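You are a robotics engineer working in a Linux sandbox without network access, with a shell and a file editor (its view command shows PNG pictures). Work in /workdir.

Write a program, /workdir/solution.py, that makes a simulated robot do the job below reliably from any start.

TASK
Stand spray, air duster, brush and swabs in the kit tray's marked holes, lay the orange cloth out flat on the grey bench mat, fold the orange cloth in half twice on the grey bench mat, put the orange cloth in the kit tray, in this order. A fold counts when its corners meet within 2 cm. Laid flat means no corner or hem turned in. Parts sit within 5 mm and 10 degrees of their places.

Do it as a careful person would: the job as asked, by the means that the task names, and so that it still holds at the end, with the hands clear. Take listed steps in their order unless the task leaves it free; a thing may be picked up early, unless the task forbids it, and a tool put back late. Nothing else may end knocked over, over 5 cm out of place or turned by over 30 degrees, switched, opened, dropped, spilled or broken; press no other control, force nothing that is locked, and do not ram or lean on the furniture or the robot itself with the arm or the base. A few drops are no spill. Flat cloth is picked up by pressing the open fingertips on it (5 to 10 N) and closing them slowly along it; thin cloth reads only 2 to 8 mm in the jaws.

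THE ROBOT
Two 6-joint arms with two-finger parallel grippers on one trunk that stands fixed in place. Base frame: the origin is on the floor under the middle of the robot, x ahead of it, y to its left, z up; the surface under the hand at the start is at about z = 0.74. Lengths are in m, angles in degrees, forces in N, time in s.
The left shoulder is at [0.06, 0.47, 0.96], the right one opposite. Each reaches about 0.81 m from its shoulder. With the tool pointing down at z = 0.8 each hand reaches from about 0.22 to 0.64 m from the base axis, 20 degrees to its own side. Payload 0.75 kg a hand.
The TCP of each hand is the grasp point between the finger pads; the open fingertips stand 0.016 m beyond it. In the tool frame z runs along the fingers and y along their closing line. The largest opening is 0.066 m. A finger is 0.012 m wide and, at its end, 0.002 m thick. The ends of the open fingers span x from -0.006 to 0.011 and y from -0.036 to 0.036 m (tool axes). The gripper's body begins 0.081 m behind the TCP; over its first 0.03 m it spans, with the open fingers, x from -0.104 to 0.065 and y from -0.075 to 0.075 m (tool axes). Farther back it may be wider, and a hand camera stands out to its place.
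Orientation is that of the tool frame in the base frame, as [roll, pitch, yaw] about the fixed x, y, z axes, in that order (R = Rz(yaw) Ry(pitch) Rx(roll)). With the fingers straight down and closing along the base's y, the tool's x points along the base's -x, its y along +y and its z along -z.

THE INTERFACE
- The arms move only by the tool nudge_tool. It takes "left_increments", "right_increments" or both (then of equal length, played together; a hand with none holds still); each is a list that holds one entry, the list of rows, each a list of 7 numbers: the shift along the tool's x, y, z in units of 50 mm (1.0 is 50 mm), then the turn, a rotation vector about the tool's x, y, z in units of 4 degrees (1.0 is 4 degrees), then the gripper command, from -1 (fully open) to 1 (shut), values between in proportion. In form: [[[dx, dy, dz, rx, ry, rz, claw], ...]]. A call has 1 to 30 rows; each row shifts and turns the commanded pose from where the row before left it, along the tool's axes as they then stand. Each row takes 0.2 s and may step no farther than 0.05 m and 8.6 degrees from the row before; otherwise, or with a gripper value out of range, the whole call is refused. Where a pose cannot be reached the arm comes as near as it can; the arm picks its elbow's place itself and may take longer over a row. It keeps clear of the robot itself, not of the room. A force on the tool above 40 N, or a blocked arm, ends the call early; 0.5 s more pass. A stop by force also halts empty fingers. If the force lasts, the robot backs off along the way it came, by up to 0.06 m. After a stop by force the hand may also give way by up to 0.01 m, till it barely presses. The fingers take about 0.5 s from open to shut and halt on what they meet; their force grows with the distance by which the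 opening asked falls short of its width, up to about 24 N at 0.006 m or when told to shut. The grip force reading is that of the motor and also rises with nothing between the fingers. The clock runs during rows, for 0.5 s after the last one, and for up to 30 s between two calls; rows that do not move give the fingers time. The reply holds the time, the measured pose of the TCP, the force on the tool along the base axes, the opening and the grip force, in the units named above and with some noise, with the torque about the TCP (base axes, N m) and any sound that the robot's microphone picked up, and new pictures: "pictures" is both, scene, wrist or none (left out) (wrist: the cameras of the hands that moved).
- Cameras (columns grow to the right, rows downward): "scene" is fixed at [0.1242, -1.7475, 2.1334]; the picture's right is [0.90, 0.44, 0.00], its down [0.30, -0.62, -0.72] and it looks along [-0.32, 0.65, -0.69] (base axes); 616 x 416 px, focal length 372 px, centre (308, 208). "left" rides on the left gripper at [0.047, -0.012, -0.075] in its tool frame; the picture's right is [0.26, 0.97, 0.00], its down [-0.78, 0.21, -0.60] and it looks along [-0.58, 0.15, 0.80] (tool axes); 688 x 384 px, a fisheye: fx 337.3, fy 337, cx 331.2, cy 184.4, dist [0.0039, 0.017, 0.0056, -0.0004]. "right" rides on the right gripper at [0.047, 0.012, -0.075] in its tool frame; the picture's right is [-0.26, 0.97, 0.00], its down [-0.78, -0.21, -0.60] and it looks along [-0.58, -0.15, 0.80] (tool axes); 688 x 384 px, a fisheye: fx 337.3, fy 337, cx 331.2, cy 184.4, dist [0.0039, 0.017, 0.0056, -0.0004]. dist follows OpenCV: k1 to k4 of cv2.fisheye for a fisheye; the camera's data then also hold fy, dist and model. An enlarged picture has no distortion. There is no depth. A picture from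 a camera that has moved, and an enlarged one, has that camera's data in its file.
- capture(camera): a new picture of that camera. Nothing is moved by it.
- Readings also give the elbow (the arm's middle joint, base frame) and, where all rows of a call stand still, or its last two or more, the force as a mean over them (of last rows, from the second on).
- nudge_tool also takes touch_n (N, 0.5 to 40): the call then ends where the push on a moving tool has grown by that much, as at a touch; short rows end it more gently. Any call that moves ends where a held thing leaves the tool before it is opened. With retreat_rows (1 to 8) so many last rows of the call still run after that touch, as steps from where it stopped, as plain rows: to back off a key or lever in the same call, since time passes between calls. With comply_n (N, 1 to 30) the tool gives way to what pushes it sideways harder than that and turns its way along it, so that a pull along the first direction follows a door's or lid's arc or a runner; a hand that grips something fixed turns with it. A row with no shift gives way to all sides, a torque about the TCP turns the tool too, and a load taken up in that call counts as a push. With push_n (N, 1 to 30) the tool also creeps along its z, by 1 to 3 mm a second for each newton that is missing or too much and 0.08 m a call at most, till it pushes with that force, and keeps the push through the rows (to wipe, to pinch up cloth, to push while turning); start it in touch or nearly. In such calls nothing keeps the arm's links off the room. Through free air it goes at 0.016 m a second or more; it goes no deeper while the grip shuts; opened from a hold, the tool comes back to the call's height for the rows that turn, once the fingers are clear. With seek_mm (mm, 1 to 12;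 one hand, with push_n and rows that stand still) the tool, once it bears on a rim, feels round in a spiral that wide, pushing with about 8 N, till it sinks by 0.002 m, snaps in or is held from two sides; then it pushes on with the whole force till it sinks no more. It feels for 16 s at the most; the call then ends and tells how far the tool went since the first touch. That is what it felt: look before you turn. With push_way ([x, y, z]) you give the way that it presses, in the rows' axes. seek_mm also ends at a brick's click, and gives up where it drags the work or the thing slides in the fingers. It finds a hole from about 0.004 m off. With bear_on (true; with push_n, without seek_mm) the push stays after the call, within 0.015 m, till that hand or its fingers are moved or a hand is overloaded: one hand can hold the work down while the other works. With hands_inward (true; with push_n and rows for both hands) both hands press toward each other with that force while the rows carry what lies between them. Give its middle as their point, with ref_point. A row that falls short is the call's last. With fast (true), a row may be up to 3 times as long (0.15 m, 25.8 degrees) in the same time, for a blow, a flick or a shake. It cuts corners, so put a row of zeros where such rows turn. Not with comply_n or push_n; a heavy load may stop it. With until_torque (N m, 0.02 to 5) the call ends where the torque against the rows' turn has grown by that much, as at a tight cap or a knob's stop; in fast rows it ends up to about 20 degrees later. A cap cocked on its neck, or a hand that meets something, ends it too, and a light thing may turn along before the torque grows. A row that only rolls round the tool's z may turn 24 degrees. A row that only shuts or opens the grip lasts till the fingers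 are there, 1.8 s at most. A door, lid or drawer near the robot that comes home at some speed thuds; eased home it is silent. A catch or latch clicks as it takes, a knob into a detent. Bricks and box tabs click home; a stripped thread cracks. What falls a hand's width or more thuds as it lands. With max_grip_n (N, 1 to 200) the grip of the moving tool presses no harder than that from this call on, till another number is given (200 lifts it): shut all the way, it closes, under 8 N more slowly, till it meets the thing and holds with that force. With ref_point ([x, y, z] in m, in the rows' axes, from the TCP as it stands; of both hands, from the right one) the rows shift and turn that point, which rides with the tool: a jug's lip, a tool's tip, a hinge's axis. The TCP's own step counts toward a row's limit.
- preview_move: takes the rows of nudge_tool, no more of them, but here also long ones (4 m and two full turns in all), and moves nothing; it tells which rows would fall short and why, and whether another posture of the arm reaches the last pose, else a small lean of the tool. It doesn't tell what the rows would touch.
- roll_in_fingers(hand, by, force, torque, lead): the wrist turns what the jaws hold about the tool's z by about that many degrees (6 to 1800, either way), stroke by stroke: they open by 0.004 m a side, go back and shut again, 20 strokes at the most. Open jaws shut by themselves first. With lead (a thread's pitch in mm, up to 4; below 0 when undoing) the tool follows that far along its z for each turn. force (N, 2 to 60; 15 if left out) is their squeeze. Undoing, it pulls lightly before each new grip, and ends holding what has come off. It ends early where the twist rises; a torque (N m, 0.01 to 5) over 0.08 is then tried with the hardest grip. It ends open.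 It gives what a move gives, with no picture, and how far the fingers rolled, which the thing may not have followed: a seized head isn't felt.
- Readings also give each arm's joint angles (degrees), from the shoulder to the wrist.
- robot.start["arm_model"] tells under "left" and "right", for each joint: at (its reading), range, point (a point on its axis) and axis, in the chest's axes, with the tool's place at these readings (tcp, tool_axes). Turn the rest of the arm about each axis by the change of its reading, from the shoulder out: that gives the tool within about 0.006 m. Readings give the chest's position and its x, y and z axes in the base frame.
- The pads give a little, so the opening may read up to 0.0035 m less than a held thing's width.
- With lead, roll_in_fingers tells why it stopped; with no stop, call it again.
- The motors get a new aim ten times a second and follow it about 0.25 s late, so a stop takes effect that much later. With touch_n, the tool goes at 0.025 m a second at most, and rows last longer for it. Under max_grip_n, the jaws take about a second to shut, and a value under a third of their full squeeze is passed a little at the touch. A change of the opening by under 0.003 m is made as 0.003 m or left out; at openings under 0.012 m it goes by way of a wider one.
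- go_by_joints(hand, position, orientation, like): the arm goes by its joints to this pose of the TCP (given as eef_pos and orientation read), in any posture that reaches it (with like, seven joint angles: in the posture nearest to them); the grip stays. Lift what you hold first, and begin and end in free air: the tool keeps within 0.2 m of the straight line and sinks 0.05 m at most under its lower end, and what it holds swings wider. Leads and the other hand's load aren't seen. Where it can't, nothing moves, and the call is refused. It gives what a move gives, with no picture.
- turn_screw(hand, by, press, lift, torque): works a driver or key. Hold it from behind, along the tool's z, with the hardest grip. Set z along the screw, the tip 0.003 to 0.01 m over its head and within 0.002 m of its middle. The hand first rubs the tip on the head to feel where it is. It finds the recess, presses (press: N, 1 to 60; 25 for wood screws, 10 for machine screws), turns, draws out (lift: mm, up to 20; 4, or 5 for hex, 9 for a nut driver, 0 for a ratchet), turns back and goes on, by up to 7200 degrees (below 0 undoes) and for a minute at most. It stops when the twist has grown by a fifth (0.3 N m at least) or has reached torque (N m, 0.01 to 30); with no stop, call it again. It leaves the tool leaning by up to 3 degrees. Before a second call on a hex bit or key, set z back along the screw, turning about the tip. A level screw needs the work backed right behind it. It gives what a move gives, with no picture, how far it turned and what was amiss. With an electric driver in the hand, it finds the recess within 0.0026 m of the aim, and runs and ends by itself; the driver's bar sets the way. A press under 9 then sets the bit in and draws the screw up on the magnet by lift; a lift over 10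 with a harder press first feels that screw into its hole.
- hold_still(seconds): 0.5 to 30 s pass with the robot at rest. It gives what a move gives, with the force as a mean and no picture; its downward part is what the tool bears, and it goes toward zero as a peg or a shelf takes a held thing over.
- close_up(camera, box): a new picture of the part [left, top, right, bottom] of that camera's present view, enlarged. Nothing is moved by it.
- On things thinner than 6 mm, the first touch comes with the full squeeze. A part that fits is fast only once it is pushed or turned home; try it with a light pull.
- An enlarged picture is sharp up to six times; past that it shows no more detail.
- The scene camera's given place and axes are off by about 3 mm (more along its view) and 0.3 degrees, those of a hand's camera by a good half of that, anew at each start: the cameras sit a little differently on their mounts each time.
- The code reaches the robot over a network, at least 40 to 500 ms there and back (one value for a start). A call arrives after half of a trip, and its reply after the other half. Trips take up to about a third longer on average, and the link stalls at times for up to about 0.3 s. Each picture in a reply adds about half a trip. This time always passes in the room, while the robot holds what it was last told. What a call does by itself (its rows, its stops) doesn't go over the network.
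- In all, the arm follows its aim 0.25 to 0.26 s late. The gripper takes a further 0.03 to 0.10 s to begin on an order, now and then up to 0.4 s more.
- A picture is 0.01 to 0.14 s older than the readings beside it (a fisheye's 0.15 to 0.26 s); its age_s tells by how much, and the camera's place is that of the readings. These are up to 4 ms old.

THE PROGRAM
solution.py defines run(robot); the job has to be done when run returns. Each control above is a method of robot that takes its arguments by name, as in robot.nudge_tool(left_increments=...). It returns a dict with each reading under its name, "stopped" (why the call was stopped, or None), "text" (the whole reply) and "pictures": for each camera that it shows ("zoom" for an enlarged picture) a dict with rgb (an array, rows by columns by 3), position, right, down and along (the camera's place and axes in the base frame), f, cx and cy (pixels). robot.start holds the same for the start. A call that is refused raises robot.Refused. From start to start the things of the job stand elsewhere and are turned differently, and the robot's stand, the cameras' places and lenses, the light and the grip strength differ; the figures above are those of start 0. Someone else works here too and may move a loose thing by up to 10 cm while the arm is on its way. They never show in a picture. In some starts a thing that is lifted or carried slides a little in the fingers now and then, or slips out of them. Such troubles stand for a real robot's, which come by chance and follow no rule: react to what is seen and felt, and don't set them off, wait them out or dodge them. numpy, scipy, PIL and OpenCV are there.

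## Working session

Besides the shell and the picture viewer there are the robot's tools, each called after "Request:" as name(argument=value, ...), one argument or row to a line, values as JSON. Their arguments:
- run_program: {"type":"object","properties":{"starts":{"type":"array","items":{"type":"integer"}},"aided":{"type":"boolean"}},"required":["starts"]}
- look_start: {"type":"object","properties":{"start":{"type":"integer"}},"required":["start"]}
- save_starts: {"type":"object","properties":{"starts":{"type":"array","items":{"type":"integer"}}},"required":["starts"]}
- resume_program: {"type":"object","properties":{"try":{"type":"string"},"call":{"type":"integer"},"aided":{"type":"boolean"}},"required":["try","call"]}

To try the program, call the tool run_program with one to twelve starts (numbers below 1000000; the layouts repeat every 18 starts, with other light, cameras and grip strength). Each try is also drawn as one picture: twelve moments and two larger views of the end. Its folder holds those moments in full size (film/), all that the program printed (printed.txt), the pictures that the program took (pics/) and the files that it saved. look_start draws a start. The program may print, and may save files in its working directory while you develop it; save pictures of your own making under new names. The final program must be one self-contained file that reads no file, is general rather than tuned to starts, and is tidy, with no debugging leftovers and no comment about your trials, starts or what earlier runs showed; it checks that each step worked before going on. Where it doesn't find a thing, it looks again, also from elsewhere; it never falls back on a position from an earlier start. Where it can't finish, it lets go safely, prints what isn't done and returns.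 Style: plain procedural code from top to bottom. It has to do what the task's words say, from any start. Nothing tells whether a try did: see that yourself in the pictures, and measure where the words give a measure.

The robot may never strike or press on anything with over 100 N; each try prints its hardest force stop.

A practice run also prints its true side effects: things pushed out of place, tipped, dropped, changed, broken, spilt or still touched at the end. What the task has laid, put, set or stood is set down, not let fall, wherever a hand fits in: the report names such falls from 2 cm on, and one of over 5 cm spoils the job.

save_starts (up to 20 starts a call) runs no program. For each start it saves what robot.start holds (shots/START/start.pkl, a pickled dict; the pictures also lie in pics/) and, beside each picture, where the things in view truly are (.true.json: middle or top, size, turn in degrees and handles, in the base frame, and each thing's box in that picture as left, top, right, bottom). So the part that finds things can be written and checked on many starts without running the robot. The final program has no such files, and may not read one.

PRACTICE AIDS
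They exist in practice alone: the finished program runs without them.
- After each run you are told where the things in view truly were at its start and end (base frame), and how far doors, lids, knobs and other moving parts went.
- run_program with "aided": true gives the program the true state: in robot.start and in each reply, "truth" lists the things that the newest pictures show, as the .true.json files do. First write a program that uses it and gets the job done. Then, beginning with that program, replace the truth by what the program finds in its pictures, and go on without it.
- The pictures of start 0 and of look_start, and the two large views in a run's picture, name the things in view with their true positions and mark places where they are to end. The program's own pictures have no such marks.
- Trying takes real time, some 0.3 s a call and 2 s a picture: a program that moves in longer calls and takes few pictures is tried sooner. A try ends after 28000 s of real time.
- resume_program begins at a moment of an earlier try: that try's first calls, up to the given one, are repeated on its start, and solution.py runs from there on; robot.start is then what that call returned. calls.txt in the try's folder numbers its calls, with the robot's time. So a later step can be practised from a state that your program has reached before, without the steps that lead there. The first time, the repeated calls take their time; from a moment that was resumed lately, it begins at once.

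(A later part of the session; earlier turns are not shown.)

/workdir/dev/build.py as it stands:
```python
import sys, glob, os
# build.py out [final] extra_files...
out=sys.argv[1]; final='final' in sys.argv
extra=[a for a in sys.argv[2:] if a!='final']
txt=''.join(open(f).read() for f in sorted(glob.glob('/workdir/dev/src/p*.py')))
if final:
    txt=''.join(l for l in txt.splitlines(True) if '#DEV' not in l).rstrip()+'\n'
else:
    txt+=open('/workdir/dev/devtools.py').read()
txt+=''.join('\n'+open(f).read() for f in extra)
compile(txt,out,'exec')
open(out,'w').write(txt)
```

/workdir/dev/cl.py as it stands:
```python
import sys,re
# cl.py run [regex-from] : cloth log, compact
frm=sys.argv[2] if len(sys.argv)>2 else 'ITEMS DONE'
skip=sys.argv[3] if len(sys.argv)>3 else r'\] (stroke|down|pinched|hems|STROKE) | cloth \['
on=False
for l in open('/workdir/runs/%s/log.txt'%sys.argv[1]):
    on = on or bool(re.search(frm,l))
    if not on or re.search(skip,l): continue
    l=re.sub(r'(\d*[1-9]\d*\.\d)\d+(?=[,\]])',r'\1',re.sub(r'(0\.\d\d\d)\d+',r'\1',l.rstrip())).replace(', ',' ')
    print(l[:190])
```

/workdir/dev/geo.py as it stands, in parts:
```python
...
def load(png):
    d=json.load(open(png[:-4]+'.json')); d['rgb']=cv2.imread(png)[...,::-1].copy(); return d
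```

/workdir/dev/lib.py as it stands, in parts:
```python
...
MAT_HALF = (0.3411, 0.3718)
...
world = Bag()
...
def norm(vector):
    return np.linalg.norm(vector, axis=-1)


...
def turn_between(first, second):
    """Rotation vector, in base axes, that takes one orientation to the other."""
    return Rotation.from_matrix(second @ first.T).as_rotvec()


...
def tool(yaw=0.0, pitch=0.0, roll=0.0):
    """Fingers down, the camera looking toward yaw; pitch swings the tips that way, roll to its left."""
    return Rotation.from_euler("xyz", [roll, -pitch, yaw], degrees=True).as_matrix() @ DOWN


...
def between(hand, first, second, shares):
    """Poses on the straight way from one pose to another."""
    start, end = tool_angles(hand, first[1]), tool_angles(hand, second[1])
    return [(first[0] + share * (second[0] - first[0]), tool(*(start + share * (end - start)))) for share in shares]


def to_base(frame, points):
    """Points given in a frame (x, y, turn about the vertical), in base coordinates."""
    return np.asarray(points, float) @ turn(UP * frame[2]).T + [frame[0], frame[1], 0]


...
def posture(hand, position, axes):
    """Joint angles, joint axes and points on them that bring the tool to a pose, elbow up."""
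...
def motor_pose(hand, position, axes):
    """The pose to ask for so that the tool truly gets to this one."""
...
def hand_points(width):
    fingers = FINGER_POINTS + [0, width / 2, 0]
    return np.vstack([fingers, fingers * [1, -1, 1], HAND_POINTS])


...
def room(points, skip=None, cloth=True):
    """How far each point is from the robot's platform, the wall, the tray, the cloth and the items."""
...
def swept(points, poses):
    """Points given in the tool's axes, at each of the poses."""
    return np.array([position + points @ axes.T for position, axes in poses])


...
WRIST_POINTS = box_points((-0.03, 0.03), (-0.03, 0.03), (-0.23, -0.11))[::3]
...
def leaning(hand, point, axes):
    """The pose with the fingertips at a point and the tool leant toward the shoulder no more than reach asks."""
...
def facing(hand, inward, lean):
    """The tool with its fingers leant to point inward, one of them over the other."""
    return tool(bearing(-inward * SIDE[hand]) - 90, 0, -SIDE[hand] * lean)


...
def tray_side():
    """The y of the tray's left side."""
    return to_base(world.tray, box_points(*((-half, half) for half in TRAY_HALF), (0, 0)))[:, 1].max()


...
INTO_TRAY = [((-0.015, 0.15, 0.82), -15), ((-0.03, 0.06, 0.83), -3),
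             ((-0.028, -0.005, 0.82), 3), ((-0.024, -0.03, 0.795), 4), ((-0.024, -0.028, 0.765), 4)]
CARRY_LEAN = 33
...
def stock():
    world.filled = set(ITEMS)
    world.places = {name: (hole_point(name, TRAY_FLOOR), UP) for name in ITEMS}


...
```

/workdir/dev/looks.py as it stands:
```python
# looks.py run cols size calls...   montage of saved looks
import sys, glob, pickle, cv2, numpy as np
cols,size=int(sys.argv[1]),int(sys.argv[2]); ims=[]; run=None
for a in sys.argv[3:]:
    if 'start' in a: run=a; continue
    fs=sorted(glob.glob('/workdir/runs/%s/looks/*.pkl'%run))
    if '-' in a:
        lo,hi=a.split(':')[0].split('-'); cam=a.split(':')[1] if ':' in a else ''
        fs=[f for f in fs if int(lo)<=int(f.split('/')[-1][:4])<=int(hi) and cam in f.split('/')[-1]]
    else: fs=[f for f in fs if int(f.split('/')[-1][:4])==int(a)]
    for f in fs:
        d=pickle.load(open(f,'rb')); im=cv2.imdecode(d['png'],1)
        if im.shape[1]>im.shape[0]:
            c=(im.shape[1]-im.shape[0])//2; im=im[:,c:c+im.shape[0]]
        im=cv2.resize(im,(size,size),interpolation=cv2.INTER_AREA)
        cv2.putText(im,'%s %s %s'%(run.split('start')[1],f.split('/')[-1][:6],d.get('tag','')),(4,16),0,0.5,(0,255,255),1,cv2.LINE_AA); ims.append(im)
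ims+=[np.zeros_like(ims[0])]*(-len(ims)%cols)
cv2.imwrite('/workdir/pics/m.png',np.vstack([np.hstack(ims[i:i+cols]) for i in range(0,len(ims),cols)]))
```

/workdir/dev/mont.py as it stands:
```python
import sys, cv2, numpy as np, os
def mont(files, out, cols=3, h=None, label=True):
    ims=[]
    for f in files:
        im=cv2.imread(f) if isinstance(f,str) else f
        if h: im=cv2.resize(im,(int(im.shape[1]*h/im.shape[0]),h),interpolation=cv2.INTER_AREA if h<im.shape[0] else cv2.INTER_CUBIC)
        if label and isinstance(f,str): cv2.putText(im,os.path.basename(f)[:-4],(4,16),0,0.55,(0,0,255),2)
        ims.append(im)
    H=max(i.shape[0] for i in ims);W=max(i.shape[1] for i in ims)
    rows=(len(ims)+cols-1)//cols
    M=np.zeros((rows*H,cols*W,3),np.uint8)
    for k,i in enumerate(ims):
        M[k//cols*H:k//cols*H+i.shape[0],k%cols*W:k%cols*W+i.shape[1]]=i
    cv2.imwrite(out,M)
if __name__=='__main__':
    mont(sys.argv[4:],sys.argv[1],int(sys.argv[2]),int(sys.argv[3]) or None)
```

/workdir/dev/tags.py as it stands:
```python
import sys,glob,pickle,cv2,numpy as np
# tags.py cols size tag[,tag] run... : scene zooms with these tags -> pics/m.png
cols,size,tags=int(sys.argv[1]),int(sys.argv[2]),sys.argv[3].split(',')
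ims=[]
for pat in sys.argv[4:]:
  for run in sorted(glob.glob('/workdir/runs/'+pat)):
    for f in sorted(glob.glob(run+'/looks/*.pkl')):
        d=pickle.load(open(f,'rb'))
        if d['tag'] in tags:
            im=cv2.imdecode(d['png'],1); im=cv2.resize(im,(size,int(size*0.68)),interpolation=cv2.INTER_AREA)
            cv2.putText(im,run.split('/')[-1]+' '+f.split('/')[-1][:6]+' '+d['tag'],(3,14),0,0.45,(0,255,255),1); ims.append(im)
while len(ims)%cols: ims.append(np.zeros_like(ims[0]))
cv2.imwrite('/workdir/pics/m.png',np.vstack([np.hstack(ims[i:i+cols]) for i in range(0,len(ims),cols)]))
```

```bash
cd /workdir/dev; cat > t_stow.py <<'EOF'
from off import *
for st in (9,7,3,0,16,11,12,2):
    world.error, world.mat, world.tray, world.cast = pickle.load(open('/workdir/dev/cache/%d.pkl'%st,'rb')); world.heap=[]; stock()
    ts=tray_side(); yc=min(max(0.085, ts + 0.3), world.mat[1] + MAT_HALF[1] - 0.175)
    hand='right'
    first=(np.array([.415,yc-.158+.04,.755]), facing(hand,np.array([0,1.,0]),CARRY_LEAN))
    W=[first]+[(to_base(world.tray, point), tool(yaw + np.degrees(world.tray[2]), 0, CARRY_LEAN)) for point, yaw in INTO_TRAY]
    print(st, np.round(world.tray,3))
    for a,b in zip(W,W[1:]):
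        for p in between(hand,a,b,[0,.33,.66]):
            g=leaning(hand,*p); arm=posture(hand,*motor_pose(hand,*g))
            print('   ',(p[0]*1000).round(), arm.angles.round(), 'lean',round(np.degrees(norm(turn_between(g[1],p[1])))),'room',round(1000*room(swept(np.vstack([hand_points(.015),WRIST_POINTS]),[g])).min()))
        if st!=9: break
EOF
python3 t_stow.py; tail -5 ../runs/117_start9/printed.txt; python3 looks.py 2 600 117_start9 426 427
```

```text
9 [ 0.457 -0.29   0.004]
    [415.   4. 755.] [ 45. -30.  66.  38.  37.  16.] lean 0 room 68
    [424. -44. 776.] [ 41. -38.  77.  41.  34.  14.] lean 0 room 43
    [433. -91. 798.] [ 37. -45.  86.  42.  33.  12.] lean 0 room 40
    [ 442. -140.  820.] [ 32. -51.  93.  43.  33.  11.] lean 0 room 43
    [ 437. -170.  823.] [ 28. -54.  96.  45.  36.   3.] lean 0 room 43
    [ 432. -199.  827.] [ 24. -55.  98.  45.  40.  -5.] lean 0 room 50
    [ 427. -230.  830.] [ 19. -57. 100.  44.  45. -11.] lean 0 room 63
    [ 428. -251.  827.] [ 16. -57. 101.  44.  47. -16.] lean 0 room 68
    [ 429. -273.  823.] [ 13. -56. 101.  43.  49. -20.] lean 0 room 70
    [ 429. -295.  820.] [  9. -56. 101.  42.  52. -24.] lean 0 room 71
    [ 431. -303.  812.] [  8. -55. 101.  42.  52. -26.] lean 0 room 63
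    [ 432. -312.  804.] [  7. -53. 101.  42.  51. -28.] lean 0 room 56
    [ 433. -320.  795.] [  6. -52. 101.  43.  51. -30.] lean 0 room 49
    [ 433. -319.  785.] [  6. -51. 101.  43.  50. -32.] lean 0 room 39
    [ 433. -319.  775.] [  6. -49. 101.  44.  49. -33.] lean 0 room 30
7 [ 0.456 -0.296 -0.007]
    [415.  -2. 755.] [ 44. -31.  67.  42.  38.  11.] lean 0 room 68
    [424. -50. 776.] [ 40. -38.  78.  45.  35.   8.] lean 0 room 43
    [433. -97. 798.] [ 36. -45.  86.  46.  33.   7.] lean 0 room 40
3 [ 0.409 -0.291  0.004]
    [415.   3. 755.] [ 45. -30.  67.  39.  38.  13.] lean 0 room 68
    [408. -44. 776.] [ 43. -40.  81.  44.  33.   9.] lean 0 room 43
    [401. -92. 798.] [ 40. -48.  93.  47.  30.   6.] lean 0 room 31
0 [ 0.357 -0.297 -0.01 ]
    [415.  -2. 755.] [ 46. -32.  69.  42.  33.  15.] lean 0 room 69
    [391. -50. 776.] [ 45. -43.  87.  49.  26.  10.] lean 0 room 44
    [368. -98. 798.] [ 43. -53. 101.  55.  22.   6.] lean 0 room 27
16 [ 0.358 -0.239  0.006]
    [415.  55. 755.] [ 49. -24.  53.  32.  40.  23.] lean 0 room 68
    [391.   7. 776.] [ 49. -37.  74.  37.  32.  19.] lean 0 room 43
    [367. -40. 798.] [ 48. -48.  91.  42.  26.  16.] lean 0 room 27
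11 [ 0.349 -0.19  -0.001]
    [415. 103. 755.] [ 53. -14.  34.  24.  44.  32.] lean 0 room 68
    [388.  56. 776.] [ 53. -30.  62.  29.  31.  29.] lean 0 room 43
    [362.   8. 798.] [ 53. -42.  81.  32.  23.  28.] lean 0 room 27
12 [ 0.408 -0.389  0.003]
    [415. -67. 755.] [ 38. -38.  82.  51.  35.   1.] lean 0 room 95
    [ 408. -124.  776.] [ 33. -47.  95.  56.  32.  -5.] lean 0 room 55
    [ 401. -181.  798.] [ 27. -55. 106.  59.  32.  -9.] lean 0 room 35
2 [ 0.354 -0.342 -0.007]
    [415. -33. 755.] [ 42. -35.  76.  47.  34.   4.] lean 0 room 83
    [390. -86. 776.] [ 40. -46.  93.  54.  28.  -2.] lean 0 room 49
    [ 366. -138.  798.] [ 37. -56. 108.  61.  25.  -8.] lean 0 room 29
Stopped because the orange cloth could not be laid out flat. Not done: lay the cloth out flat; fold it twice; put it in the kit tray.
```

View /workdir/pics/m.png

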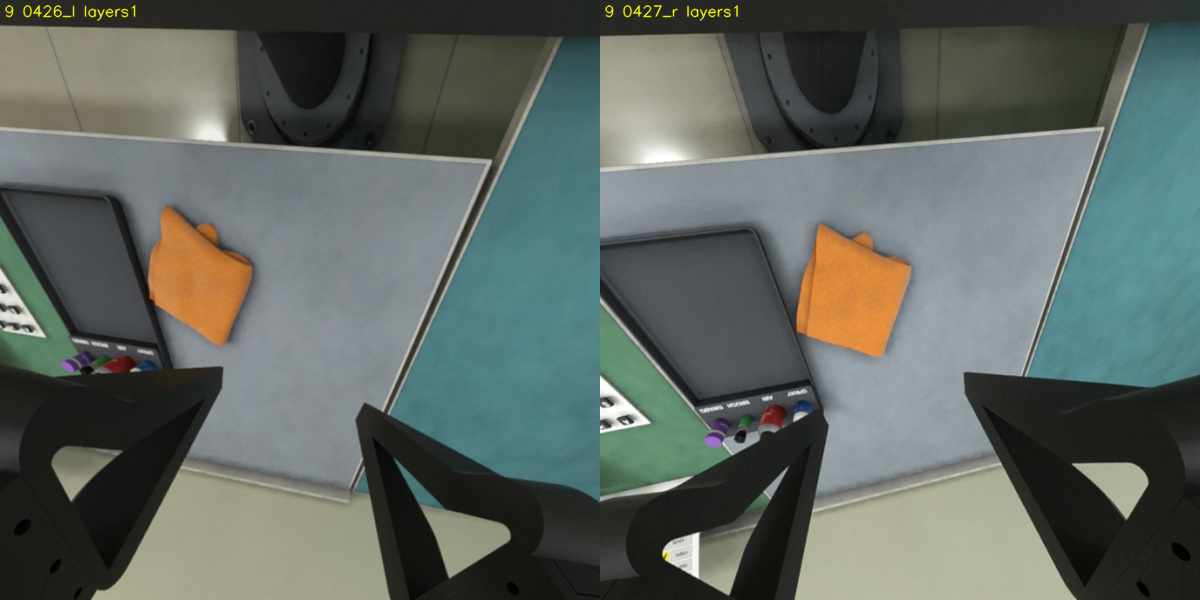

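```bash
cd /workdir; for s in 0 11 2 3 5 16; do echo "== $s"; python3 dev/cl.py 117_start$s "PAT mat" '\] (stroke|down|pinched|hems|STROKE) | cloth \[|TRUE|SEEN|FOLDED|room' | sed 's/tips \[\[[0-9 -]*\]//' | cut -c1-140 | head -20; done
```

```text
== 0
[385 510] PAT mat K [469 -56 750] x [-1 -1 2 1] y [7 10 -18 0] z [3 8 8 19] SPREAD 28 0.28 0.776  [377 -63 983]]
[391 520] scoop 6.9 lower tip [0.3 -9.1 -0.3]
[392 522] scoop 2.8 lower tip [2.8 -6.6 -0.0]
[393 524] scoop 3.8 lower tip [2.8 5.0 0.1]
[394 526] scoop 2.2 lower tip [-3.0 26.4 0.3]
[395 529] scoop 10.3 lower tip [-4.4 37.5 0.1]
[396 531] scoop 7.9 lower tip [-0.6 46.2 0.6]
[397 532] scooped 0.016 [0.208 54.0 8.8]
[398 533] PAT steer K [461 -48 752] x [-2 -2 -11 14] y [3 5 -9 0] z [3 10 3 32] SPREAD 26 0.25 0.787  [420 -14 750]]
[399 534] PAT scooped K [461 -48 752] x [-2 -2 -11 14] y [3 5 -9 0] z [3 10 3 32] SPREAD 26 0.25 0.787  [420 -14 750]]
[401 537] PAT steer K [453 -56 760] x [-1 -4 -8 12] y [4 0 -8 3] z [3 21 10 44] SPREAD 22 0.24 0.791  [410 -29 751]]
[407 543] PAT steer K [377 -187 830] x [-2 -3 -11 16] y [0 2 -5 2] z [75 91 80 114] SPREAD 27 0.2 0.86  [344 -147 822]]
[411 547] PAT steer K [371 -270 838] x [-2 -3 -9 15] y [0 1 -6 5] z [82 99 88 122] SPREAD 25 0.2 0.868  [329 -239 830]]
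[414 550] PAT steer K [374 -330 830] x [-2 -3 -8 13] y [-1 1 -7 6] z [75 92 80 115] SPREAD 23 0.21 0.86  [330 -304 823]]
[416 552] PAT steer K [376 -354 803] x [-2 -4 -8 13] y [-1 1 -7 7] z [47 64 53 88] SPREAD 25 0.22 0.832  [331 -329 795]]
[418 554] PAT steer K [377 -354 774] x [-2 -4 -8 13] y [-2 1 -6 7] z [20 35 23 58] SPREAD 24 0.23 0.804  [333 -328 765]]
[420 562] PAT opened K [375 -370 758] x [-3 -2 -6 11] y [3 4 -5 -1] z [8 20 7 38] SPREAD 17 0.24 0.799  [334 -329 765]]
[424 566] PAT steer K [376 -371 756] x [-3 -2 -6 12] y [4 4 -5 -2] z [7 17 7 33] SPREAD 18 0.25 0.793  [333 -382 803]]
[424 566] PAT off K [376 -371 756] x [-3 -2 -6 12] y [4 4 -5 -2] z [7 17 7 33] SPREAD 18 0.25 0.793  [333 -382 803]]
[427 569] PAT end K [376 -371 756] x [-3 -2 -6 12] y [4 4 -5 -2] z [7 17 7 33] SPREAD 18 0.25 0.793  [270 -341 1032]]
== 11
[474 635] PAT mat K [462 60 754] x [6 6 -6 -7] y [2 1 -11 8] z [3 11 18 25] SPREAD 19 0.28 0.772  [372 31 983]]
[480 645] scoop 5.3 lower tip [-0.8 -9.2 0.6]
[481 647] scoop 4.1 lower tip [5.3 0.3 1.0]
[482 650] scoop 3.5 lower tip [7.0 8.3 0.7]
[483 652] scoop 3.7 lower tip [4.9 21.2 0.6]
[484 655] scoop 6.6 lower tip [0.7 36.9 0.5]
[485 657] scoop 8.5 lower tip [0.6 45.9 0.3]
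[486 658] scooped 0.015 [1.5 55.1 8.9]
[487 659] PAT steer K [451 68 761] x [-3 5 1 -2] y [-2 -5 -11 18] z [3 8 26 48] SPREAD 29 0.26 0.788  [404 103 748]]
[488 660] PAT scooped K [451 67 761] x [-3 5 1 -2] y [-1 -5 -12 18] z [3 8 25 48] SPREAD 29 0.26 0.788  [404 103 748]]
[491 664] PAT steer K [445 60 770] x [2 3 -3 -3] y [6 -9 -10 12] z [3 25 46 46] SPREAD 21 0.26 0.786  [394 85 751]]
[497 670] PAT steer K [372 -80 833] x [-13 -3 6 11] y [-6 -13 -4 22] z [58 83 114 116] SPREAD 37 0.21 0.856  [335 -41 822]]
[501 674] PAT steer K [368 -159 842] x [-7 0 4 2] y [-6 -15 -4 24] z [67 92 124 127] SPREAD 39 0.2 0.867  [321 -131 831]]
[504 677] PAT steer K [369 -222 834] x [-10 4 6 1] y [-12 -13 -1 26] z [58 87 114 116] SPREAD 39 0.21 0.856  [320 -198 821]]
[506 679] PAT steer K [374 -244 808] x [-7 3 5 -1] y [-7 -15 -3 25] z [31 59 89 91] SPREAD 39 0.23 0.831  [324 -222 796]]
[508 681] PAT steer K [374 -246 780] x [-10 0 8 2] y [-10 -17 0 26] z [7 35 60 60] SPREAD 43 0.24 0.8  [326 -222 765]]
[510 684] PAT opened K [375 -261 772] x [-8 1 6 0] y [1 -9 -3 11] z [7 19 47 53] SPREAD 20 0.25 0.8  [324 -222 763]]
[514 688] PAT steer K [372 -270 757] x [-3 6 -3 0] y [7 -1 -13 7] z [7 11 19 32] SPREAD 20 0.26 0.794  [328 -276 803]]
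[514 688] PAT off K [372 -270 757] x [-3 6 -3 0] y [7 -1 -13 7] z [7 11 19 32] SPREAD 20 0.26 0.794  [328 -276 803]]
[517 690] PAT end K [372 -270 757] x [-3 6 -3 0] y [7 -1 -13 7] z [7 11 19 32] SPREAD 20 0.26 0.794  [277 -247 1029]]
== 2
[375 543] PAT mat K [458 -77 753] x [1 4 -2 -4] y [1 2 -8 5] z [3 13 14 22] SPREAD 13 0.27 0.772  [364 -93 975]]
[381 553] scoop 9.6 lower tip [0.0 -11.9 -1.0]
[382 555] scoop 0.2 lower tip [6.1 -0.2 -0.4]
[383 558] scoop 0.9 lower tip [1.6 12.6 -0.3]
[384 560] scoop 0.8 lower tip [-2.2 23.5 0.6]
[385 562] scoop 11.1 lower tip [4.9 31.2 -1.3]
[386 565] scoop 13.9 lower tip [5.5 45.7 -0.3]
[387 566] scooped 0.010 [6.6 53.4 5.8]
[388 567] PAT steer K [450 -67 769] x [-10 7 4 -1] y [-2 -2 -7 11] z [3 28 41 45] SPREAD 17 0.25 0.785  [409 -31 748]]
[389 568] PAT scooped K [450 -67 769] x [-10 7 4 0] y [-2 -1 -6 10] z [3 28 41 45] SPREAD 17 0.25 0.785  [409 -31 748]]
[391 570] PAT steer K [446 -71 776] x [-6 6 3 -2] y [2 -5 -7 10] z [3 37 53 52] SPREAD 16 0.24 0.793  [401 -45 752]]
[397 576] PAT steer K [379 -230 844] x [-9 4 2 2] y [-3 -6 -3 13] z [67 104 124 122] SPREAD 19 0.2 0.864  [340 -194 822]]
[401 580] PAT steer K [367 -312 851] x [-8 6 4 -1] y [-4 -7 -3 14] z [74 110 131 129] SPREAD 21 0.19 0.871  [322 -285 830]]
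[404 584] PAT steer K [371 -371 840] x [-7 6 3 -3] y [-5 -5 -3 12] z [63 99 120 117] SPREAD 19 0.21 0.86  [324 -350 819]]
[406 586] PAT steer K [377 -394 816] x [-8 6 3 -2] y [-5 -5 -3 12] z [39 75 96 93] SPREAD 19 0.22 0.836  [329 -374 795]]
[408 588] PAT steer K [377 -397 788] x [-10 7 5 -2] y [-8 -5 -1 14] z [11 46 68 65] SPREAD 23 0.24 0.808  [331 -375 766]]
[410 594] PAT opened K [379 -415 770] x [-11 5 4 2] y [-1 0 -8 10] z [7 30 41 41] SPREAD 18 0.25 0.795  [331 -374 765]]
[414 598] PAT steer K [379 -418 762] x [-10 5 3 2] y [1 0 -10 10] z [7 22 28 33] SPREAD 20 0.26 0.79  [333 -429 802]]
[414 598] PAT off K [379 -418 762] x [-10 5 3 2] y [1 0 -10 10] z [7 22 28 33] SPREAD 20 0.26 0.79  [333 -429 802]]
[417 601] PAT end K [379 -418 762] x [-10 5 3 2] y [1 0 -10 10] z [7 22 28 33] SPREAD 20 0.26 0.79  [260 -380 1033]]
== 3
[371 527] PAT mat K [468 -44 754] x [2 4 0 -6] y [6 2 -12 3] z [3 9 16 27] SPREAD 18 0.27 0.772  [373 -65 984]]
[377 538] scoop 5.8 lower tip [0.8 -9.8 0.4]
[378 540] scoop 3.4 lower tip [5.3 -2.2 0.5]
[379 542] scoop 4.2 lower tip [6.1 10.6 0.7]
[380 545] scoop 2.5 lower tip [-8.4 27.4 0.5]
[381 547] scoop 7.1 lower tip [-0.4 34.4 0.7]
[382 550] scoop 13.0 lower tip [4.3 41.5 0.2]
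[383 551] scooped 0.008 [5.7 50.9 9.3]
[384 552] PAT steer K [466 -38 760] x [-7 6 4 -2] y [1 1 -9 8] z [5 8 31 38] SPREAD 18 0.25 0.778  [421 -8 750]]
[385 553] PAT scooped K [466 -38 760] x [-7 6 4 -2] y [1 0 -9 8] z [5 8 31 38] SPREAD 18 0.25 0.778  [421 -8 750]]
[387 555] PAT steer K [460 -48 766] x [-3 3 3 -4] y [4 -5 -8 9] z [4 14 41 44] SPREAD 19 0.25 0.785  [413 -24 752]]
[392 561] PAT steer K [432 -174 837] x [0 -3 3 -1] y [-3 -14 -4 21] z [65 82 119 121] SPREAD 35 0.21 0.861  [392 -142 823]]
[396 565] PAT steer K [422 -254 844] x [3 -2 4 -6] y [-1 -15 -5 22] z [74 90 125 129] SPREAD 37 0.21 0.869  [378 -232 831]]
[399 569] PAT steer K [428 -316 839] x [3 0 5 -7] y [-2 -15 -3 21] z [67 85 121 124] SPREAD 36 0.21 0.864  [382 -297 825]]
[401 571] PAT steer K [426 -338 806] x [3 0 6 -9] y [0 -16 -5 21] z [33 51 87 91] SPREAD 38 0.24 0.831  [379 -322 792]]
[403 573] PAT steer K [428 -340 780] x [1 -3 8 -6] y [-3 -18 -2 24] z [9 24 61 65] SPREAD 42 0.25 0.805  [384 -321 765]]
[405 575] PAT opened K [432 -357 764] x [0 -2 4 -1] y [14 -5 -12 3] z [7 12 37 39] SPREAD 26 0.26 0.788  [386 -322 765]]
[409 579] PAT steer K [432 -359 754] x [0 0 3 -3] y [16 -1 -15 -1] z [7 7 14 26] SPREAD 31 0.26 0.781  [387 -378 802]]
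[409 579] PAT off K [432 -359 754] x [0 0 3 -3] y [16 -1 -15 -1] z [7 7 14 26] SPREAD 31 0.26 0.781  [387 -378 802]]
[412 582] PAT end K [432 -359 754] x [0 0 3 -3] y [16 -1 -15 -1] z [7 7 14 26] SPREAD 31 0.26 0.781  [315 -329 1032]]
== 5
[391 511] PAT mat K [463 5 752] x [0 4 -1 -4] y [2 2 -10 6] z [3 8 14 24] SPREAD 16 0.26 0.776  [371 -13 985]]
[397 521] scoop 7.1 lower tip [-1.2 -11.1 -1.0]
[398 523] scoop 5.6 lower tip [4.0 -2.5 -0.7]
[399 525] scoop 7.9 lower tip [1.1 12.1 -0.9]
[400 528] scoop 4.1 lower tip [3.5 23.4 -0.5]
[401 531] scoop 6.3 lower tip [1.9 35.4 -1.1]
[402 531] STOP stopped in row 8 (right hand): the held thing left the tool; the commanded pose is now the measured one
[402 533] scoop 1.9 lower tip [0.6 48.3 1.9]
[403 534] scooped 0.015 [0.340 55.4 9.8]
[404 535] PAT steer K [451 15 766] x [-3 -1 4 -1] y [-3 -4 -7 15] z [3 9 40 52] SPREAD 22 0.24 0.792  [411 47 753]]
[405 536] PAT scooped K [451 15 765] x [-3 0 4 -1] y [-2 -4 -8 15] z [3 8 39 51] SPREAD 22 0.24 0.791  [410 46 751]]
[408 539] PAT steer K [442 7 774] x [0 -2 5 -2] y [-2 -12 -5 20] z [3 23 51 58] SPREAD 32 0.24 0.798  [400 31 756]]
[414 545] PAT steer K [371 -132 839] x [-5 -6 6 6] y [-7 -10 -4 20] z [72 87 115 123] SPREAD 32 0.2 0.863  [338 -95 822]]
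[418 549] PAT steer K [363 -211 848] x [-2 -4 6 -1] y [-8 -12 -1 22] z [79 96 126 133] SPREAD 34 0.2 0.873  [322 -184 832]]
[421 552] PAT steer K [367 -273 838] x [-2 -2 6 -3] y [-8 -11 -1 21] z [69 87 114 120] SPREAD 32 0.2 0.86  [325 -251 820]]
[423 554] PAT steer K [372 -295 812] x [-1 -2 6 -3] y [-8 -12 0 20] z [43 61 90 96] SPREAD 32 0.22 0.836  [328 -274 796]]
[425 555] PAT steer K [368 -297 787] x [-4 -2 9 -3] y [-13 -12 1 24] z [19 40 60 68] SPREAD 36 0.23 0.808  [327 -274 766]]
[427 577] PAT opened K [371 -315 770] x [-4 -7 7 3] y [-1 -7 -6 13] z [7 19 41 54] SPREAD 22 0.24 0.794  [327 -274 763]]
[431 581] PAT steer K [370 -325 754] x [0 1 -1 0] y [6 -1 -12 6] z [7 11 13 26] SPREAD 19 0.26 0.782  [332 -330 804]]
[431 581] PAT off K [370 -325 754] x [0 1 -1 0] y [6 -1 -12 6] z [7 11 13 26] SPREAD 19 0.26 0.782  [332 -330 804]]
== 16
[404 514] PAT mat K [463 7 753] x [2 7 -2 -8] y [7 0 -11 4] z [3 8 16 24] SPREAD 18 0.27 0.773  [373 -14 985]]
[410 524] scoop 4.7 lower tip [-0.4 -9.8 -1.5]
[411 526] scoop 3.8 lower tip [6.0 -1.9 -1.1]
[412 528] scoop 4.3 lower tip [6.6 8.1 -1.0]
[413 531] scoop 4.7 lower tip [2.3 22.8 -1.1]
[414 533] scoop 5.0 lower tip [-0.5 36.8 -1.3]
[415 535] scoop 6.0 lower tip [-2.0 46.8 -1.6]
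[416 537] scooped 0.008 [-2.6 56.1 6.6]
[417 538] PAT steer K [453 19 762] x [-7 2 5 0] y [4 -6 -9 12] z [5 9 31 43] SPREAD 21 0.26 0.783  [407 54 748]]
[418 539] PAT scooped K [452 19 762] x [-6 2 4 0] y [5 -6 -10 12] z [5 9 30 43] SPREAD 22 0.26 0.783  [407 54 748]]
[420 541] PAT steer K [446 4 762] x [2 3 -2 -3] y [15 -8 -14 6] z [3 14 32 40] SPREAD 29 0.25 0.787  [398 36 748]]
[426 547] PAT steer K [398 -101 814] x [55 -22 -22 -10] y [112 -45 -48 -18] z [3 77 100 115] SPREAD 177 0.26 0.859  [344 -92 821]]
[430 551] PAT steer K [387 -180 821] x [38 -14 -14 -10] y [114 -47 -49 -19] z [3 87 111 123] SPREAD 170 0.28 0.868  [329 -181 831]]
[433 554] PAT steer K [387 -234 814] x [22 -6 -7 -9] y [129 -50 -53 -25] z [3 78 103 114] SPREAD 184 0.27 0.858  [330 -248 821]]
[435 556] PAT steer K [389 -249 797] x [8 -1 -2 -6] y [145 -54 -59 -33] z [4 55 80 88] SPREAD 203 0.28 0.832  [334 -272 796]]
[437 558] PAT steer K [385 -253 771] x [10 -7 -2 -1] y [147 -59 -59 -30] z [3 19 45 58] SPREAD 205 0.28 0.803  [335 -270 766]]
[439 560] PAT opened K [386 -261 757] x [10 -7 -4 1] y [154 -53 -62 -40] z [3 7 26 32] SPREAD 216 0.29 0.793  [334 -270 765]]
[443 564] PAT steer K [387 -262 751] x [9 -8 -3 1] y [156 -52 -63 -41] z [3 7 14 19] SPREAD 218 0.31 0.793  [337 -327 802]]
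[443 564] PAT off K [387 -262 751] x [9 -8 -3 1] y [156 -52 -63 -41] z [3 7 14 19] SPREAD 218 0.31 0.793  [337 -327 802]]
[446 567] PAT end K [387 -262 751] x [9 -8 -3 1] y [156 -52 -63 -41] z [3 7 14 19] SPREAD 218 0.31 0.793  [278 -293 1033]]
```

```bash
cd /workdir; for s in 0 11 2 3 5 9 16; do echo "== $s"; python3 dev/cl.py 117_start$s "FLAT" '\] (stroke|down|pinched|hems|STROKE|carried|scoop) | cloth \[|TRUE|room|PAT (steer|scooped)|TEXT' | sed 's/tips \[\[[0-9 -]*\]//' | awk '/FOLDED2/{exit}{print}' | uniq | cut -c1-150 ; done
```

```text
== 0
[316 406] FLAT
[345 454] SEEN cover 0.51 mid [396 117] sides [148 318 154 312] diag [343 355] bends [64 71 74 81] dent 1 bulge 7 turn 0
[345 454] FOLDED1 True
[345 454] STRIP upper-lower right [1 3 5] left [2 6 5] ORDER [0 1 2 3]
[345 454] ends [0.394 0.278 0.74] [0.394 -0.045 0.74]
[355 476] scooped 0.009 [-2.2 -39.0 5.0]
[366 486] flap [32.0 31.0 31.0 31.0 32.0 32.0 19.0 18.0 18.0 17.0 17.0 16.0]
[374 494] PAT opened K [467 -45 769] x [1 1 5 -7] y [-3 0 -4 8] z [3 8 53 51] SPREAD 16 0.24 0.795  [396 -182 950]]
[375 496] PAT off K [469 -56 751] x [-1 -1 3 -1] y [8 11 -18 0] z [3 8 13 19] SPREAD 28 0.27 0.796  [396 -183 950]]
[385 510] SEEN cover 0.28 mid [398 17] sides [145 170 154 161] diag [223 223] bends [60 85 64 66] dent 5 bulge 10 turn -1
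[385 510] PAT mat K [469 -56 750] x [-1 -1 2 1] y [7 10 -18 0] z [3 8 8 19] SPREAD 28 0.28 0.776  [377 -63 983]]
== 11
[396 517] FLAT
[405 529] STOP stopped in row 2 (left hand): the held thing left the tool; the commanded pose is now the measured one
[406 531] STOP stopped in row 1 (right hand): the held thing left the tool; the commanded pose is now the measured one
[434 576] SEEN cover 0.51 mid [393 219] sides [156 311 151 314] diag [349 348] bends [71 72 73 84] dent 2 bulge 4 turn 0
[434 576] FOLDED1 True
[434 576] STRIP upper-lower right [0 0 7] left [4 4 5] ORDER [0 1 2 3]
[434 576] ends [0.392 0.378 0.74] [0.393 0.061 0.74]
[444 600] scooped 0.008 [-1.1 -35.4 1.7]
[455 610] flap [33.0 32.0 33.0 33.0 33.0 33.0 30.0 31.0 31.0 31.0 32.0 32.0]
[463 618] PAT opened K [459 79 769] x [9 9 -5 -14] y [-16 -17 -9 42] z [3 10 52 52] SPREAD 63 0.26 0.795  [392 -79 953]]
[464 620] PAT off K [462 60 754] x [6 6 -6 -7] y [2 1 -11 8] z [3 11 18 25] SPREAD 19 0.28 0.772  [392 -79 953]]
[474 635] SEEN cover 0.27 mid [393 134] sides [156 155 157 143] diag [219 212] bends [58 53 57 59] dent 2 bulge 10 turn -2
[474 635] PAT mat K [462 60 754] x [6 6 -6 -7] y [2 1 -11 8] z [3 11 18 25] SPREAD 19 0.28 0.772  [372 31 983]]
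== 2
[303 422] FLAT
[335 478] SEEN cover 0.51 mid [391 88] sides [156 316 151 315] diag [345 356] bends [75 73 74 81] dent 3 bulge 6 turn -2
[335 478] FOLDED1 True
[335 478] STRIP upper-lower right [2 1 12] left [0 -1 6] ORDER [0 1 2 3]
[335 478] ends [0.394 0.248 0.74] [0.383 -0.072 0.74]
[345 504] scooped 0.007 [-2.0 -33.9 5.6]
[356 514] flap [30.0 29.0 29.0 29.0 29.0 29.0 27.0 27.0 26.0 26.0 25.0 25.0]
[364 527] PAT opened K [457 -71 767] x [2 4 -2 -5] y [-5 -4 -1 9] z [3 15 46 43] SPREAD 15 0.25 0.791  [377 -213 945]]
[365 528] PAT off K [458 -77 753] x [1 4 -2 -4] y [1 2 -8 5] z [3 13 14 22] SPREAD 13 0.27 0.773  [377 -213 945]]
[375 543] SEEN cover 0.26 mid [389 2] sides [154 160 153 150] diag [218 218] bends [66 71 62 71] dent 0 bulge 9 turn -4
[375 543] PAT mat K [458 -77 753] x [1 4 -2 -4] y [1 2 -8 5] z [3 13 14 22] SPREAD 13 0.27 0.772  [364 -93 975]]
== 3
[302 419] FLAT
[332 469] SEEN cover 0.53 mid [394 118] sides [157 318 155 316] diag [352 353] bends [91 80 73 77] dent 2 bulge 6 turn 1
[332 469] FOLDED1 True
[332 469] STRIP upper-lower right [2 -5 6] left [3 -3 5] ORDER [1 2 3 0]
[332 469] ends [0.390 0.277 0.74] [0.394 -0.043 0.74]
[342 491] scooped 0.007 [-0.425 -34.8 5.4]
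[353 502] flap [31.0 30.0 30.0 30.0 29.0 28.0 33.0 33.0 33.0 34.0 34.0 34.0]
[361 512] PAT opened K [468 -39 765] x [2 5 0 -7] y [1 -3 -5 8] z [3 9 44 43] SPREAD 15 0.25 0.796  [395 -186 951]]
[362 513] PAT off K [468 -44 754] x [2 4 0 -6] y [6 2 -12 3] z [3 9 16 27] SPREAD 18 0.27 0.775  [395 -186 951]]
[371 527] SEEN cover 0.27 mid [396 29] sides [155 160 161 147] diag [222 218] bends [70 79 56 60] dent 2 bulge 9 turn 0
[371 527] PAT mat K [468 -44 754] x [2 4 0 -6] y [6 2 -12 3] z [3 9 16 27] SPREAD 18 0.27 0.772  [373 -65 984]]
== 5
[320 404] FLAT
[328 413] STOP stopped in row 6 (left hand): the held thing left the tool; the commanded pose is now the measured one
[352 459] SEEN cover 0.52 mid [394 170] sides [154 317 152 315] diag [347 355] bends [75 73 76 85] dent 2 bulge 6 turn -1
[352 459] FOLDED1 True
[352 459] STRIP upper-lower right [5 0 5] left [3 5 6] ORDER [0 1 2 3]
[352 459] ends [0.392 0.329 0.74] [0.390 0.008 0.74]
[362 480] scooped 0.009 [-0.412 -36.1 3.8]
[373 489] flap [26.0 27.0 27.0 28.0 29.0 29.0 22.0 22.0 21.0 21.0 20.0 19.0]
[381 497] PAT opened K [462 11 764] x [0 5 1 -7] y [-4 -4 -8 15] z [3 8 37 49] SPREAD 24 0.25 0.789  [388 -133 952]]
[382 499] PAT off K [463 4 752] x [1 5 -1 -4] y [3 3 -11 5] z [3 8 15 22] SPREAD 16 0.25 0.794  [388 -133 952]]
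[391 511] SEEN cover 0.27 mid [393 79] sides [151 160 157 154] diag [223 218] bends [59 70 67 73] dent 1 bulge 7 turn -2
[391 511] PAT mat K [463 5 752] x [0 4 -1 -4] y [2 2 -10 6] z [3 8 14 24] SPREAD 16 0.26 0.776  [371 -13 985]]
== 9
[328 421] FLAT
[336 432] STOP stopped in row 3 (right hand): the held thing left the tool; the commanded pose is now the measured one
[361 473] SEEN cover 0.51 mid [395 121] sides [140 317 154 314] diag [349 347] bends [75 70 71 73] dent 0 bulge 10 turn 1
[361 473] FOLDED1 True
[361 473] STRIP upper-lower right [2 -1 5] left [2 -1 5] ORDER [1 2 3 0]
[361 473] ends [0.389 0.28 0.74] [0.401 -0.041 0.74]
[371 496] scooped 0.005 [3.7 -32.5 6.9]
[382 506] flap [29.0 29.0 29.0 29.0 29.0 29.0 30.0 30.0 31.0 31.0 31.0 31.0]
[390 514] PAT opened K [469 -19 765] x [0 2 12 -15] y [-15 -16 -9 40] z [3 8 32 57] SPREAD 58 0.27 0.797  [406 -182 942]]
[391 516] PAT off K [474 -29 754] x [-5 -3 11 -4] y [-5 -6 -2 14] z [3 8 20 26] SPREAD 21 0.27 0.778  [406 -182 942]]
[401 530] SEEN cover 0.27 mid [403 42] sides [159 154 158 150] diag [220 220] bends [79 79 59 65] dent 1 bulge 7 turn 4
[401 530] PAT mat K [474 -29 754] x [-5 -3 10 -2] y [-5 -6 -2 14] z [3 8 20 25] SPREAD 20 0.27 0.772  [380 -61 973]]
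== 16
[329 404] FLAT
[337 414] STOP stopped in row 2 (left hand): the held thing left the tool; the commanded pose is now the measured one
[338 415] STOP stopped in row 1 (left hand): the held thing left the tool; the commanded pose is now the measured one
[365 454] SEEN cover 0.51 mid [397 167] sides [153 318 146 315] diag [351 349] bends [85 79 73 70] dent 0 bulge 7 turn -1
[365 454] FOLDED1 True
[365 454] STRIP upper-lower right [4 -9 4] left [2 -1 7] ORDER [1 2 3 0]
[365 454] ends [0.397 0.327 0.74] [0.392 0.007 0.74]
[375 481] scooped 0.007 [-3.2 -36.2 5.0]
[386 491] flap [32.0 31.0 30.0 30.0 29.0 29.0 31.0 31.0 31.0 31.0 30.0 30.0]
[394 499] PAT opened K [462 21 767] x [4 9 -2 -10] y [-8 -15 -15 37] z [3 8 45 51] SPREAD 55 0.26 0.795  [388 -135 954]]
[395 501] PAT off K [463 7 753] x [2 7 -2 -8] y [7 0 -11 4] z [3 8 17 25] SPREAD 18 0.27 0.796  [388 -135 954]]
[404 514] SEEN cover 0.27 mid [395 83] sides [153 157 157 149] diag [219 217] bends [69 57 63 64] dent 1 bulge 7 turn -3
[404 514] PAT mat K [463 7 753] x [2 7 -2 -8] y [7 0 -11 4] z [3 8 16 24] SPREAD 18 0.27 0.773  [373 -14 985]]
```

```bash
cd /workdir; python3 dev/cl.py 117_start15 "ITEMS DONE" '\] (stroke|down|pinched|carried) | cloth \[|left the tool' | cut -c1-210 | head -70; python3 dev/tags.py 5 320 layers1 "117_start15"
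```

```text
[310 405] ITEMS DONE
[314 410] SEEN cover 0.28 mid [410 100] sides [147 131 170 181] diag [232 208] bends [17 7 44 126] dent 50 bulge 31 turn 15
[314 410]   TRUE 0.29 top 0.804 sides [115 42 199 160] diag [132 157] [[303 162 745] [373 71 743] [347 38 775] [457 203 743]] SPREAD 199
[314 410] hems [(0.218 [[0.396 -0.009] [0.472 0.21]]) (0.18 [[0.396 -0.009] [0.44 0.205]]) (0.161 [[0.396 -0.009] [0.507 0.137]])] 0.170 (25 True 0.121 [([0.468 0.186] 45) ([0.39 0.021] 90)]
[332 450] SEEN cover 0.76 mid [429 132] sides [203 268 241 300] diag [369 350] bends [46 34 75 81] dent 13 bulge 47 turn 8
[332 450]   TRUE 0.74 top 0.777 sides [258 143 243 241] diag [290 331] [[289 259 749] [358 10 743] [494 54 768] [528 294 744]]
[332 450] hems [(0.317 [[0.293 0.26] [0.364 -0.035]]) (0.29 [[0.532 0.294] [0.293 0.26]]) (0.192 [[0.293 0.26] [0.294 0.064]])] 0.287 (-11 False 0.144 [([0.325 0.254] -75) ([0.376 -0.015] 90
[371 536] SEEN cover 0.84 mid [390 130] sides [235 315 296 310] diag [379 437] bends [78 78 71 72] dent 10 bulge 8 turn -9
[371 536]   TRUE 0.83 top 0.765 sides [311 177 317 299] diag [439 330] [[237 300 743] [325 2 743] [493 -56 743] [533 258 743]]
[371 536] hems [(0.366 [[0.497 -0.054] [0.535 0.259]]) (0.341 [[0.535 0.259] [0.24 0.3]]) (0.286 [[0.266 -0.008] [0.497 -0.054]])] 0.237 (-5 False 0.150 [([0.27 0.288] -105) ([0.296 -0.002] 
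[371 536] fetch left [0.520 0.234 0.74] [0.541 0.308 0.74]
[385 570] SEEN cover 0.81 mid [395 148] sides [254 285 298 312] diag [400 411] bends [78 68 66 73] dent 25 bulge 7 turn -0
[385 570]   TRUE 0.8 top 0.768 sides [310 208 290 295] diag [414 363] [[237 300 743] [325 3 743] [533 12 743] [532 302 743]]
[385 570] hems [(0.356 [[0.24 0.3] [0.282 -0.009]]) (0.325 [[0.542 0.295] [0.24 0.3]]) (0.314 [[0.535 0.014] [0.542 0.295]])] 0.321 (-8 False 0.146 [([0.27 0.288] -105) ([0.308 0.003] 90)])
[403 611] SEEN cover 0.85 mid [383 142] sides [236 315 291 309] diag [392 421] bends [70 73 74 89] dent 6 bulge 11 turn -9
[403 611]   TRUE 0.84 top 0.767 sides [309 207 317 278] diag [417 371] [[259 314 743] [275 5 744] [478 -40 743] [533 272 743]]
[403 611] hems [(0.365 [[0.48 -0.039] [0.535 0.271]]) (0.34 [[0.535 0.271] [0.247 0.312]]) (0.334 [[0.247 0.312] [0.248 0.003]])] 0.321 (10 True 0.146 [([0.507 0.263] -105) ([0.456 -0.021] 9
[426 652] SEEN cover 0.94 mid [439 158] sides [266 309 293 312] diag [408 425] bends [66 85 77 82] dent 4 bulge 20 turn 0
[426 652]   TRUE 0.89 top 0.773 sides [310 259 309 277] diag [427 392] [[290 312 743] [321 3 743] [580 -1 746] [567 308 743]]
[426 652] STROKE [([0.312 0.294] [0.26 0.3] [0.0 -10.0 0.0]) ([0.337 0.02] [0.259 0.013] [0.0 -10.0 0.0])]
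[444 676] SEEN cover 1.00 mid [392 147] sides [294 315 311 312] diag [440 431] bends [80 72 74 75] dent 3 bulge 9 turn -4
[444 676]   TRUE 0.98 top 0.758 sides [313 285 315 314] diag [433 435] [[244 311 743] [235 -2 743] [520 -22 743] [557 291 743]]
[444 676] hems [(0.367 [[0.558 0.293] [0.248 0.312]]) (0.363 [[0.248 0.312] [0.23 -0.0]]) (0.343 [[0.524 -0.02] [0.558 0.293]])] 0.323 (6 False 0.134 [([0.276 0.298] -90) ([0.246 0.022] 30)]
[463 728] SEEN cover 0.87 mid [404 129] sides [283 313 283 299] diag [401 432] bends [85 67 73 80] dent 16 bulge 10 turn -4
[463 728]   TRUE 0.86 top 0.763 sides [302 268 314 282] diag [434 391] [[258 298 743] [261 -4 743] [527 -42 743] [539 272 743]]
[463 728] hems [(0.358 [[0.529 -0.04] [0.543 0.273]]) (0.333 [[0.543 0.273] [0.262 0.299]]) (0.329 [[0.262 0.299] [0.249 0.001]])] 0.297 (2 False 0.150 [([0.29 0.287] -105) ([0.279 0.007] 90
[482 770] SEEN cover 0.87 mid [398 145] sides [249 314 287 315] diag [396 429] bends [70 69 67 99] dent 6 bulge 10 turn -4
[482 770]   TRUE 0.86 top 0.766 sides [315 206 317 283] diag [429 363] [[253 312 743] [312 3 743] [517 -26 743] [535 290 743]]
[482 770] hems [(0.359 [[0.517 -0.024] [0.535 0.291]]) (0.331 [[0.252 0.312] [0.269 -0.003]]) (0.318 [[0.535 0.291] [0.252 0.312]])] 0.302 (-1 True 0.133 [([0.507 0.285] -90) ([0.513 0.006] 
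[501 816] SEEN cover 0.88 mid [410 141] sides [280 274 269 315] diag [412 392] bends [71 80 58 83] dent 7 bulge 27 turn 1
[501 816]   TRUE 0.86 top 0.769 sides [312 236 273 255] diag [368 395] [[293 296 743] [302 -16 743] [535 19 743] [548 292 743]]
[501 816] STROKE [([0.297 0.282] [0.237 0.283] [0.0 -20.0 0.0]) ([0.292 0.002] [0.253 -0.005] [0.0 -10.0 0.0])]
[515 836] SEEN cover 0.93 mid [377 138] sides [282 314 295 314] diag [425 427] bends [67 66 78 70] dent 11 bulge 7 turn 1
[515 836]   TRUE 0.91 top 0.758 sides [315 255 314 282] diag [420 407] [[231 291 743] [262 -23 743] [517 -16 743] [513 298 743]]
[515 836] hems [(0.354 [[0.218 0.289] [0.234 -0.021]]) (0.345 [[0.513 0.299] [0.218 0.289]]) (0.341 [[0.517 -0.016] [0.513 0.299]])] 0.311 (-3 False 0.135 [([0.246 0.273] -120) ([0.26 -0.005
[533 887] SEEN cover 0.77 mid [389 144] sides [235 312 251 307] diag [376 410] bends [77 67 74 84] dent 11 bulge 12 turn -1
[533 887]   TRUE 0.76 top 0.772 sides [313 206 315 223] diag [396 363] [[288 310 743] [287 -3 745] [492 -30 743] [509 284 743]]
[533 887] hems [(0.357 [[0.492 -0.029] [0.51 0.284]]) (0.301 [[0.51 0.284] [0.261 0.31]]) (0.275 [[0.261 0.31] [0.261 0.003]])] 0.314 (3 True 0.148 [([0.482 0.276] -90) ([0.466 -0.015] 75)])
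[552 930] SEEN cover 0.89 mid [429 155] sides [273 315 270 314] diag [416 414] bends [74 67 72 85] dent 3 bulge 6 turn 0
[552 930]   TRUE 0.87 top 0.768 sides [314 266 311 272] diag [409 415] [[292 311 743] [292 -3 743] [558 0 743] [564 311 743]]
[552 930] FAILED the orange cloth could not be laid out flat
```

```bash
cd /workdir; cat dev/tags.py dev/looks.py; ls dev/*.py | tr '\n' ' '
```

```text
import sys,glob,pickle,cv2,numpy as np
# tags.py cols size tag[,tag] run... : scene zooms with these tags -> pics/m.png
cols,size,tags=int(sys.argv[1]),int(sys.argv[2]),sys.argv[3].split(',')
ims=[]
for pat in sys.argv[4:]:
  for run in sorted(glob.glob('/workdir/runs/'+pat)):
    for f in sorted(glob.glob(run+'/looks/*.pkl')):
        d=pickle.load(open(f,'rb'))
        if d['tag'] in tags:
            im=cv2.imdecode(d['png'],1); im=cv2.resize(im,(size,int(size*0.68)),interpolation=cv2.INTER_AREA)
            cv2.putText(im,run.split('/')[-1]+' '+f.split('/')[-1][:6]+' '+d['tag'],(3,14),0,0.45,(0,255,255),1); ims.append(im)
while len(ims)%cols: ims.append(np.zeros_like(ims[0]))
cv2.imwrite('/workdir/pics/m.png',np.vstack([np.hstack(ims[i:i+cols]) for i in range(0,len(ims),cols)]))
# looks.py run cols size calls...   montage of saved looks
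import sys, glob, pickle, cv2, numpy as np
cols,size=int(sys.argv[1]),int(sys.argv[2]); ims=[]; run=None
for a in sys.argv[3:]:
    if 'start' in a: run=a; continue
    fs=sorted(glob.glob('/workdir/runs/%s/looks/*.pkl'%run))
    if '-' in a:
        lo,hi=a.split(':')[0].split('-'); cam=a.split(':')[1] if ':' in a else ''
        fs=[f for f in fs if int(lo)<=int(f.split('/')[-1][:4])<=int(hi) and cam in f.split('/')[-1]]
    else: fs=[f for f in fs if int(f.split('/')[-1][:4])==int(a)]
    for f in fs:
        d=pickle.load(open(f,'rb')); im=cv2.imdecode(d['png'],1)
        if im.shape[1]>im.shape[0]:
            c=(im.shape[1]-im.shape[0])//2; im=im[:,c:c+im.shape[0]]
        im=cv2.resize(im,(size,size),interpolation=cv2.INTER_AREA)
        cv2.putText(im,'%s %s %s'%(run.split('start')[1],f.split('/')[-1][:6],d.get('tag','')),(4,16),0,0.5,(0,255,255),1,cv2.LINE_AA); ims.append(im)
ims+=[np.zeros_like(ims[0])]*(-len(ims)%cols)
cv2.imwrite('/workdir/pics/m.png',np.vstack([np.hstack(ims[i:i+cols]) for i in range(0,len(ims),cols)]))
dev/an1.py dev/an10.py dev/an11.py dev/an12.py dev/an13.py dev/an14.py dev/an15.py dev/an16.py dev/an17.py dev/an18.py dev/an19.py dev/an2.py dev/an20.py dev/an21.py dev/an22.py dev/an23.py dev/an24.py dev/an25.py dev/an26.py dev/an27.py dev/an28.py dev/an29.py dev/an3.py dev/an30.py dev/an31.py dev/an32.py dev/an33.py dev/an34.py dev/an35.py dev/an36.py dev/an37.py dev/an38.py dev/an39.py dev/an4.py dev/an40.py dev/an5.py dev/an6.py dev/an7.py dev/an8.py dev/an9.py dev/base0.py dev/build.py dev/cl.py dev/devtools.py dev/e1.py dev/e10.py dev/e11.py dev/e12.py dev/e13.py dev/e14.py dev/e15.py dev/e16.py dev/e17.py dev/e18.py dev/e19.py dev/e2.py dev/e20.py dev/e21.py dev/e22.py dev/e23.py dev/e24.py dev/e25.py dev/e26.py dev/e27.py dev/e28.py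 dev/e29.py dev/e3.py dev/e30.py dev/e31.py dev/e32.py dev/e33.py dev/e34.py dev/e35.py dev/e36.py dev/e37.py dev/e38.py dev/e39.py dev/e4.py dev/e40.py dev/e41.py dev/e42.py dev/e5.py dev/e6.py dev/e7.py dev/e8.py dev/e9.py dev/edges.py dev/ex.py dev/ex2.py dev/ex3.py dev/flip.py dev/geo.py dev/lg.py dev/lib.py dev/looks.py dev/mont.py dev/off.py dev/r_all.py dev/r_cloth.py dev/r_drop.py dev/r_fold2.py dev/shp.py dev/steer.py dev/t_cal.py dev/t_map.py dev/t_r2.py dev/t_reach.py dev/t_stow.py dev/tags.py dev/tips.py 
```

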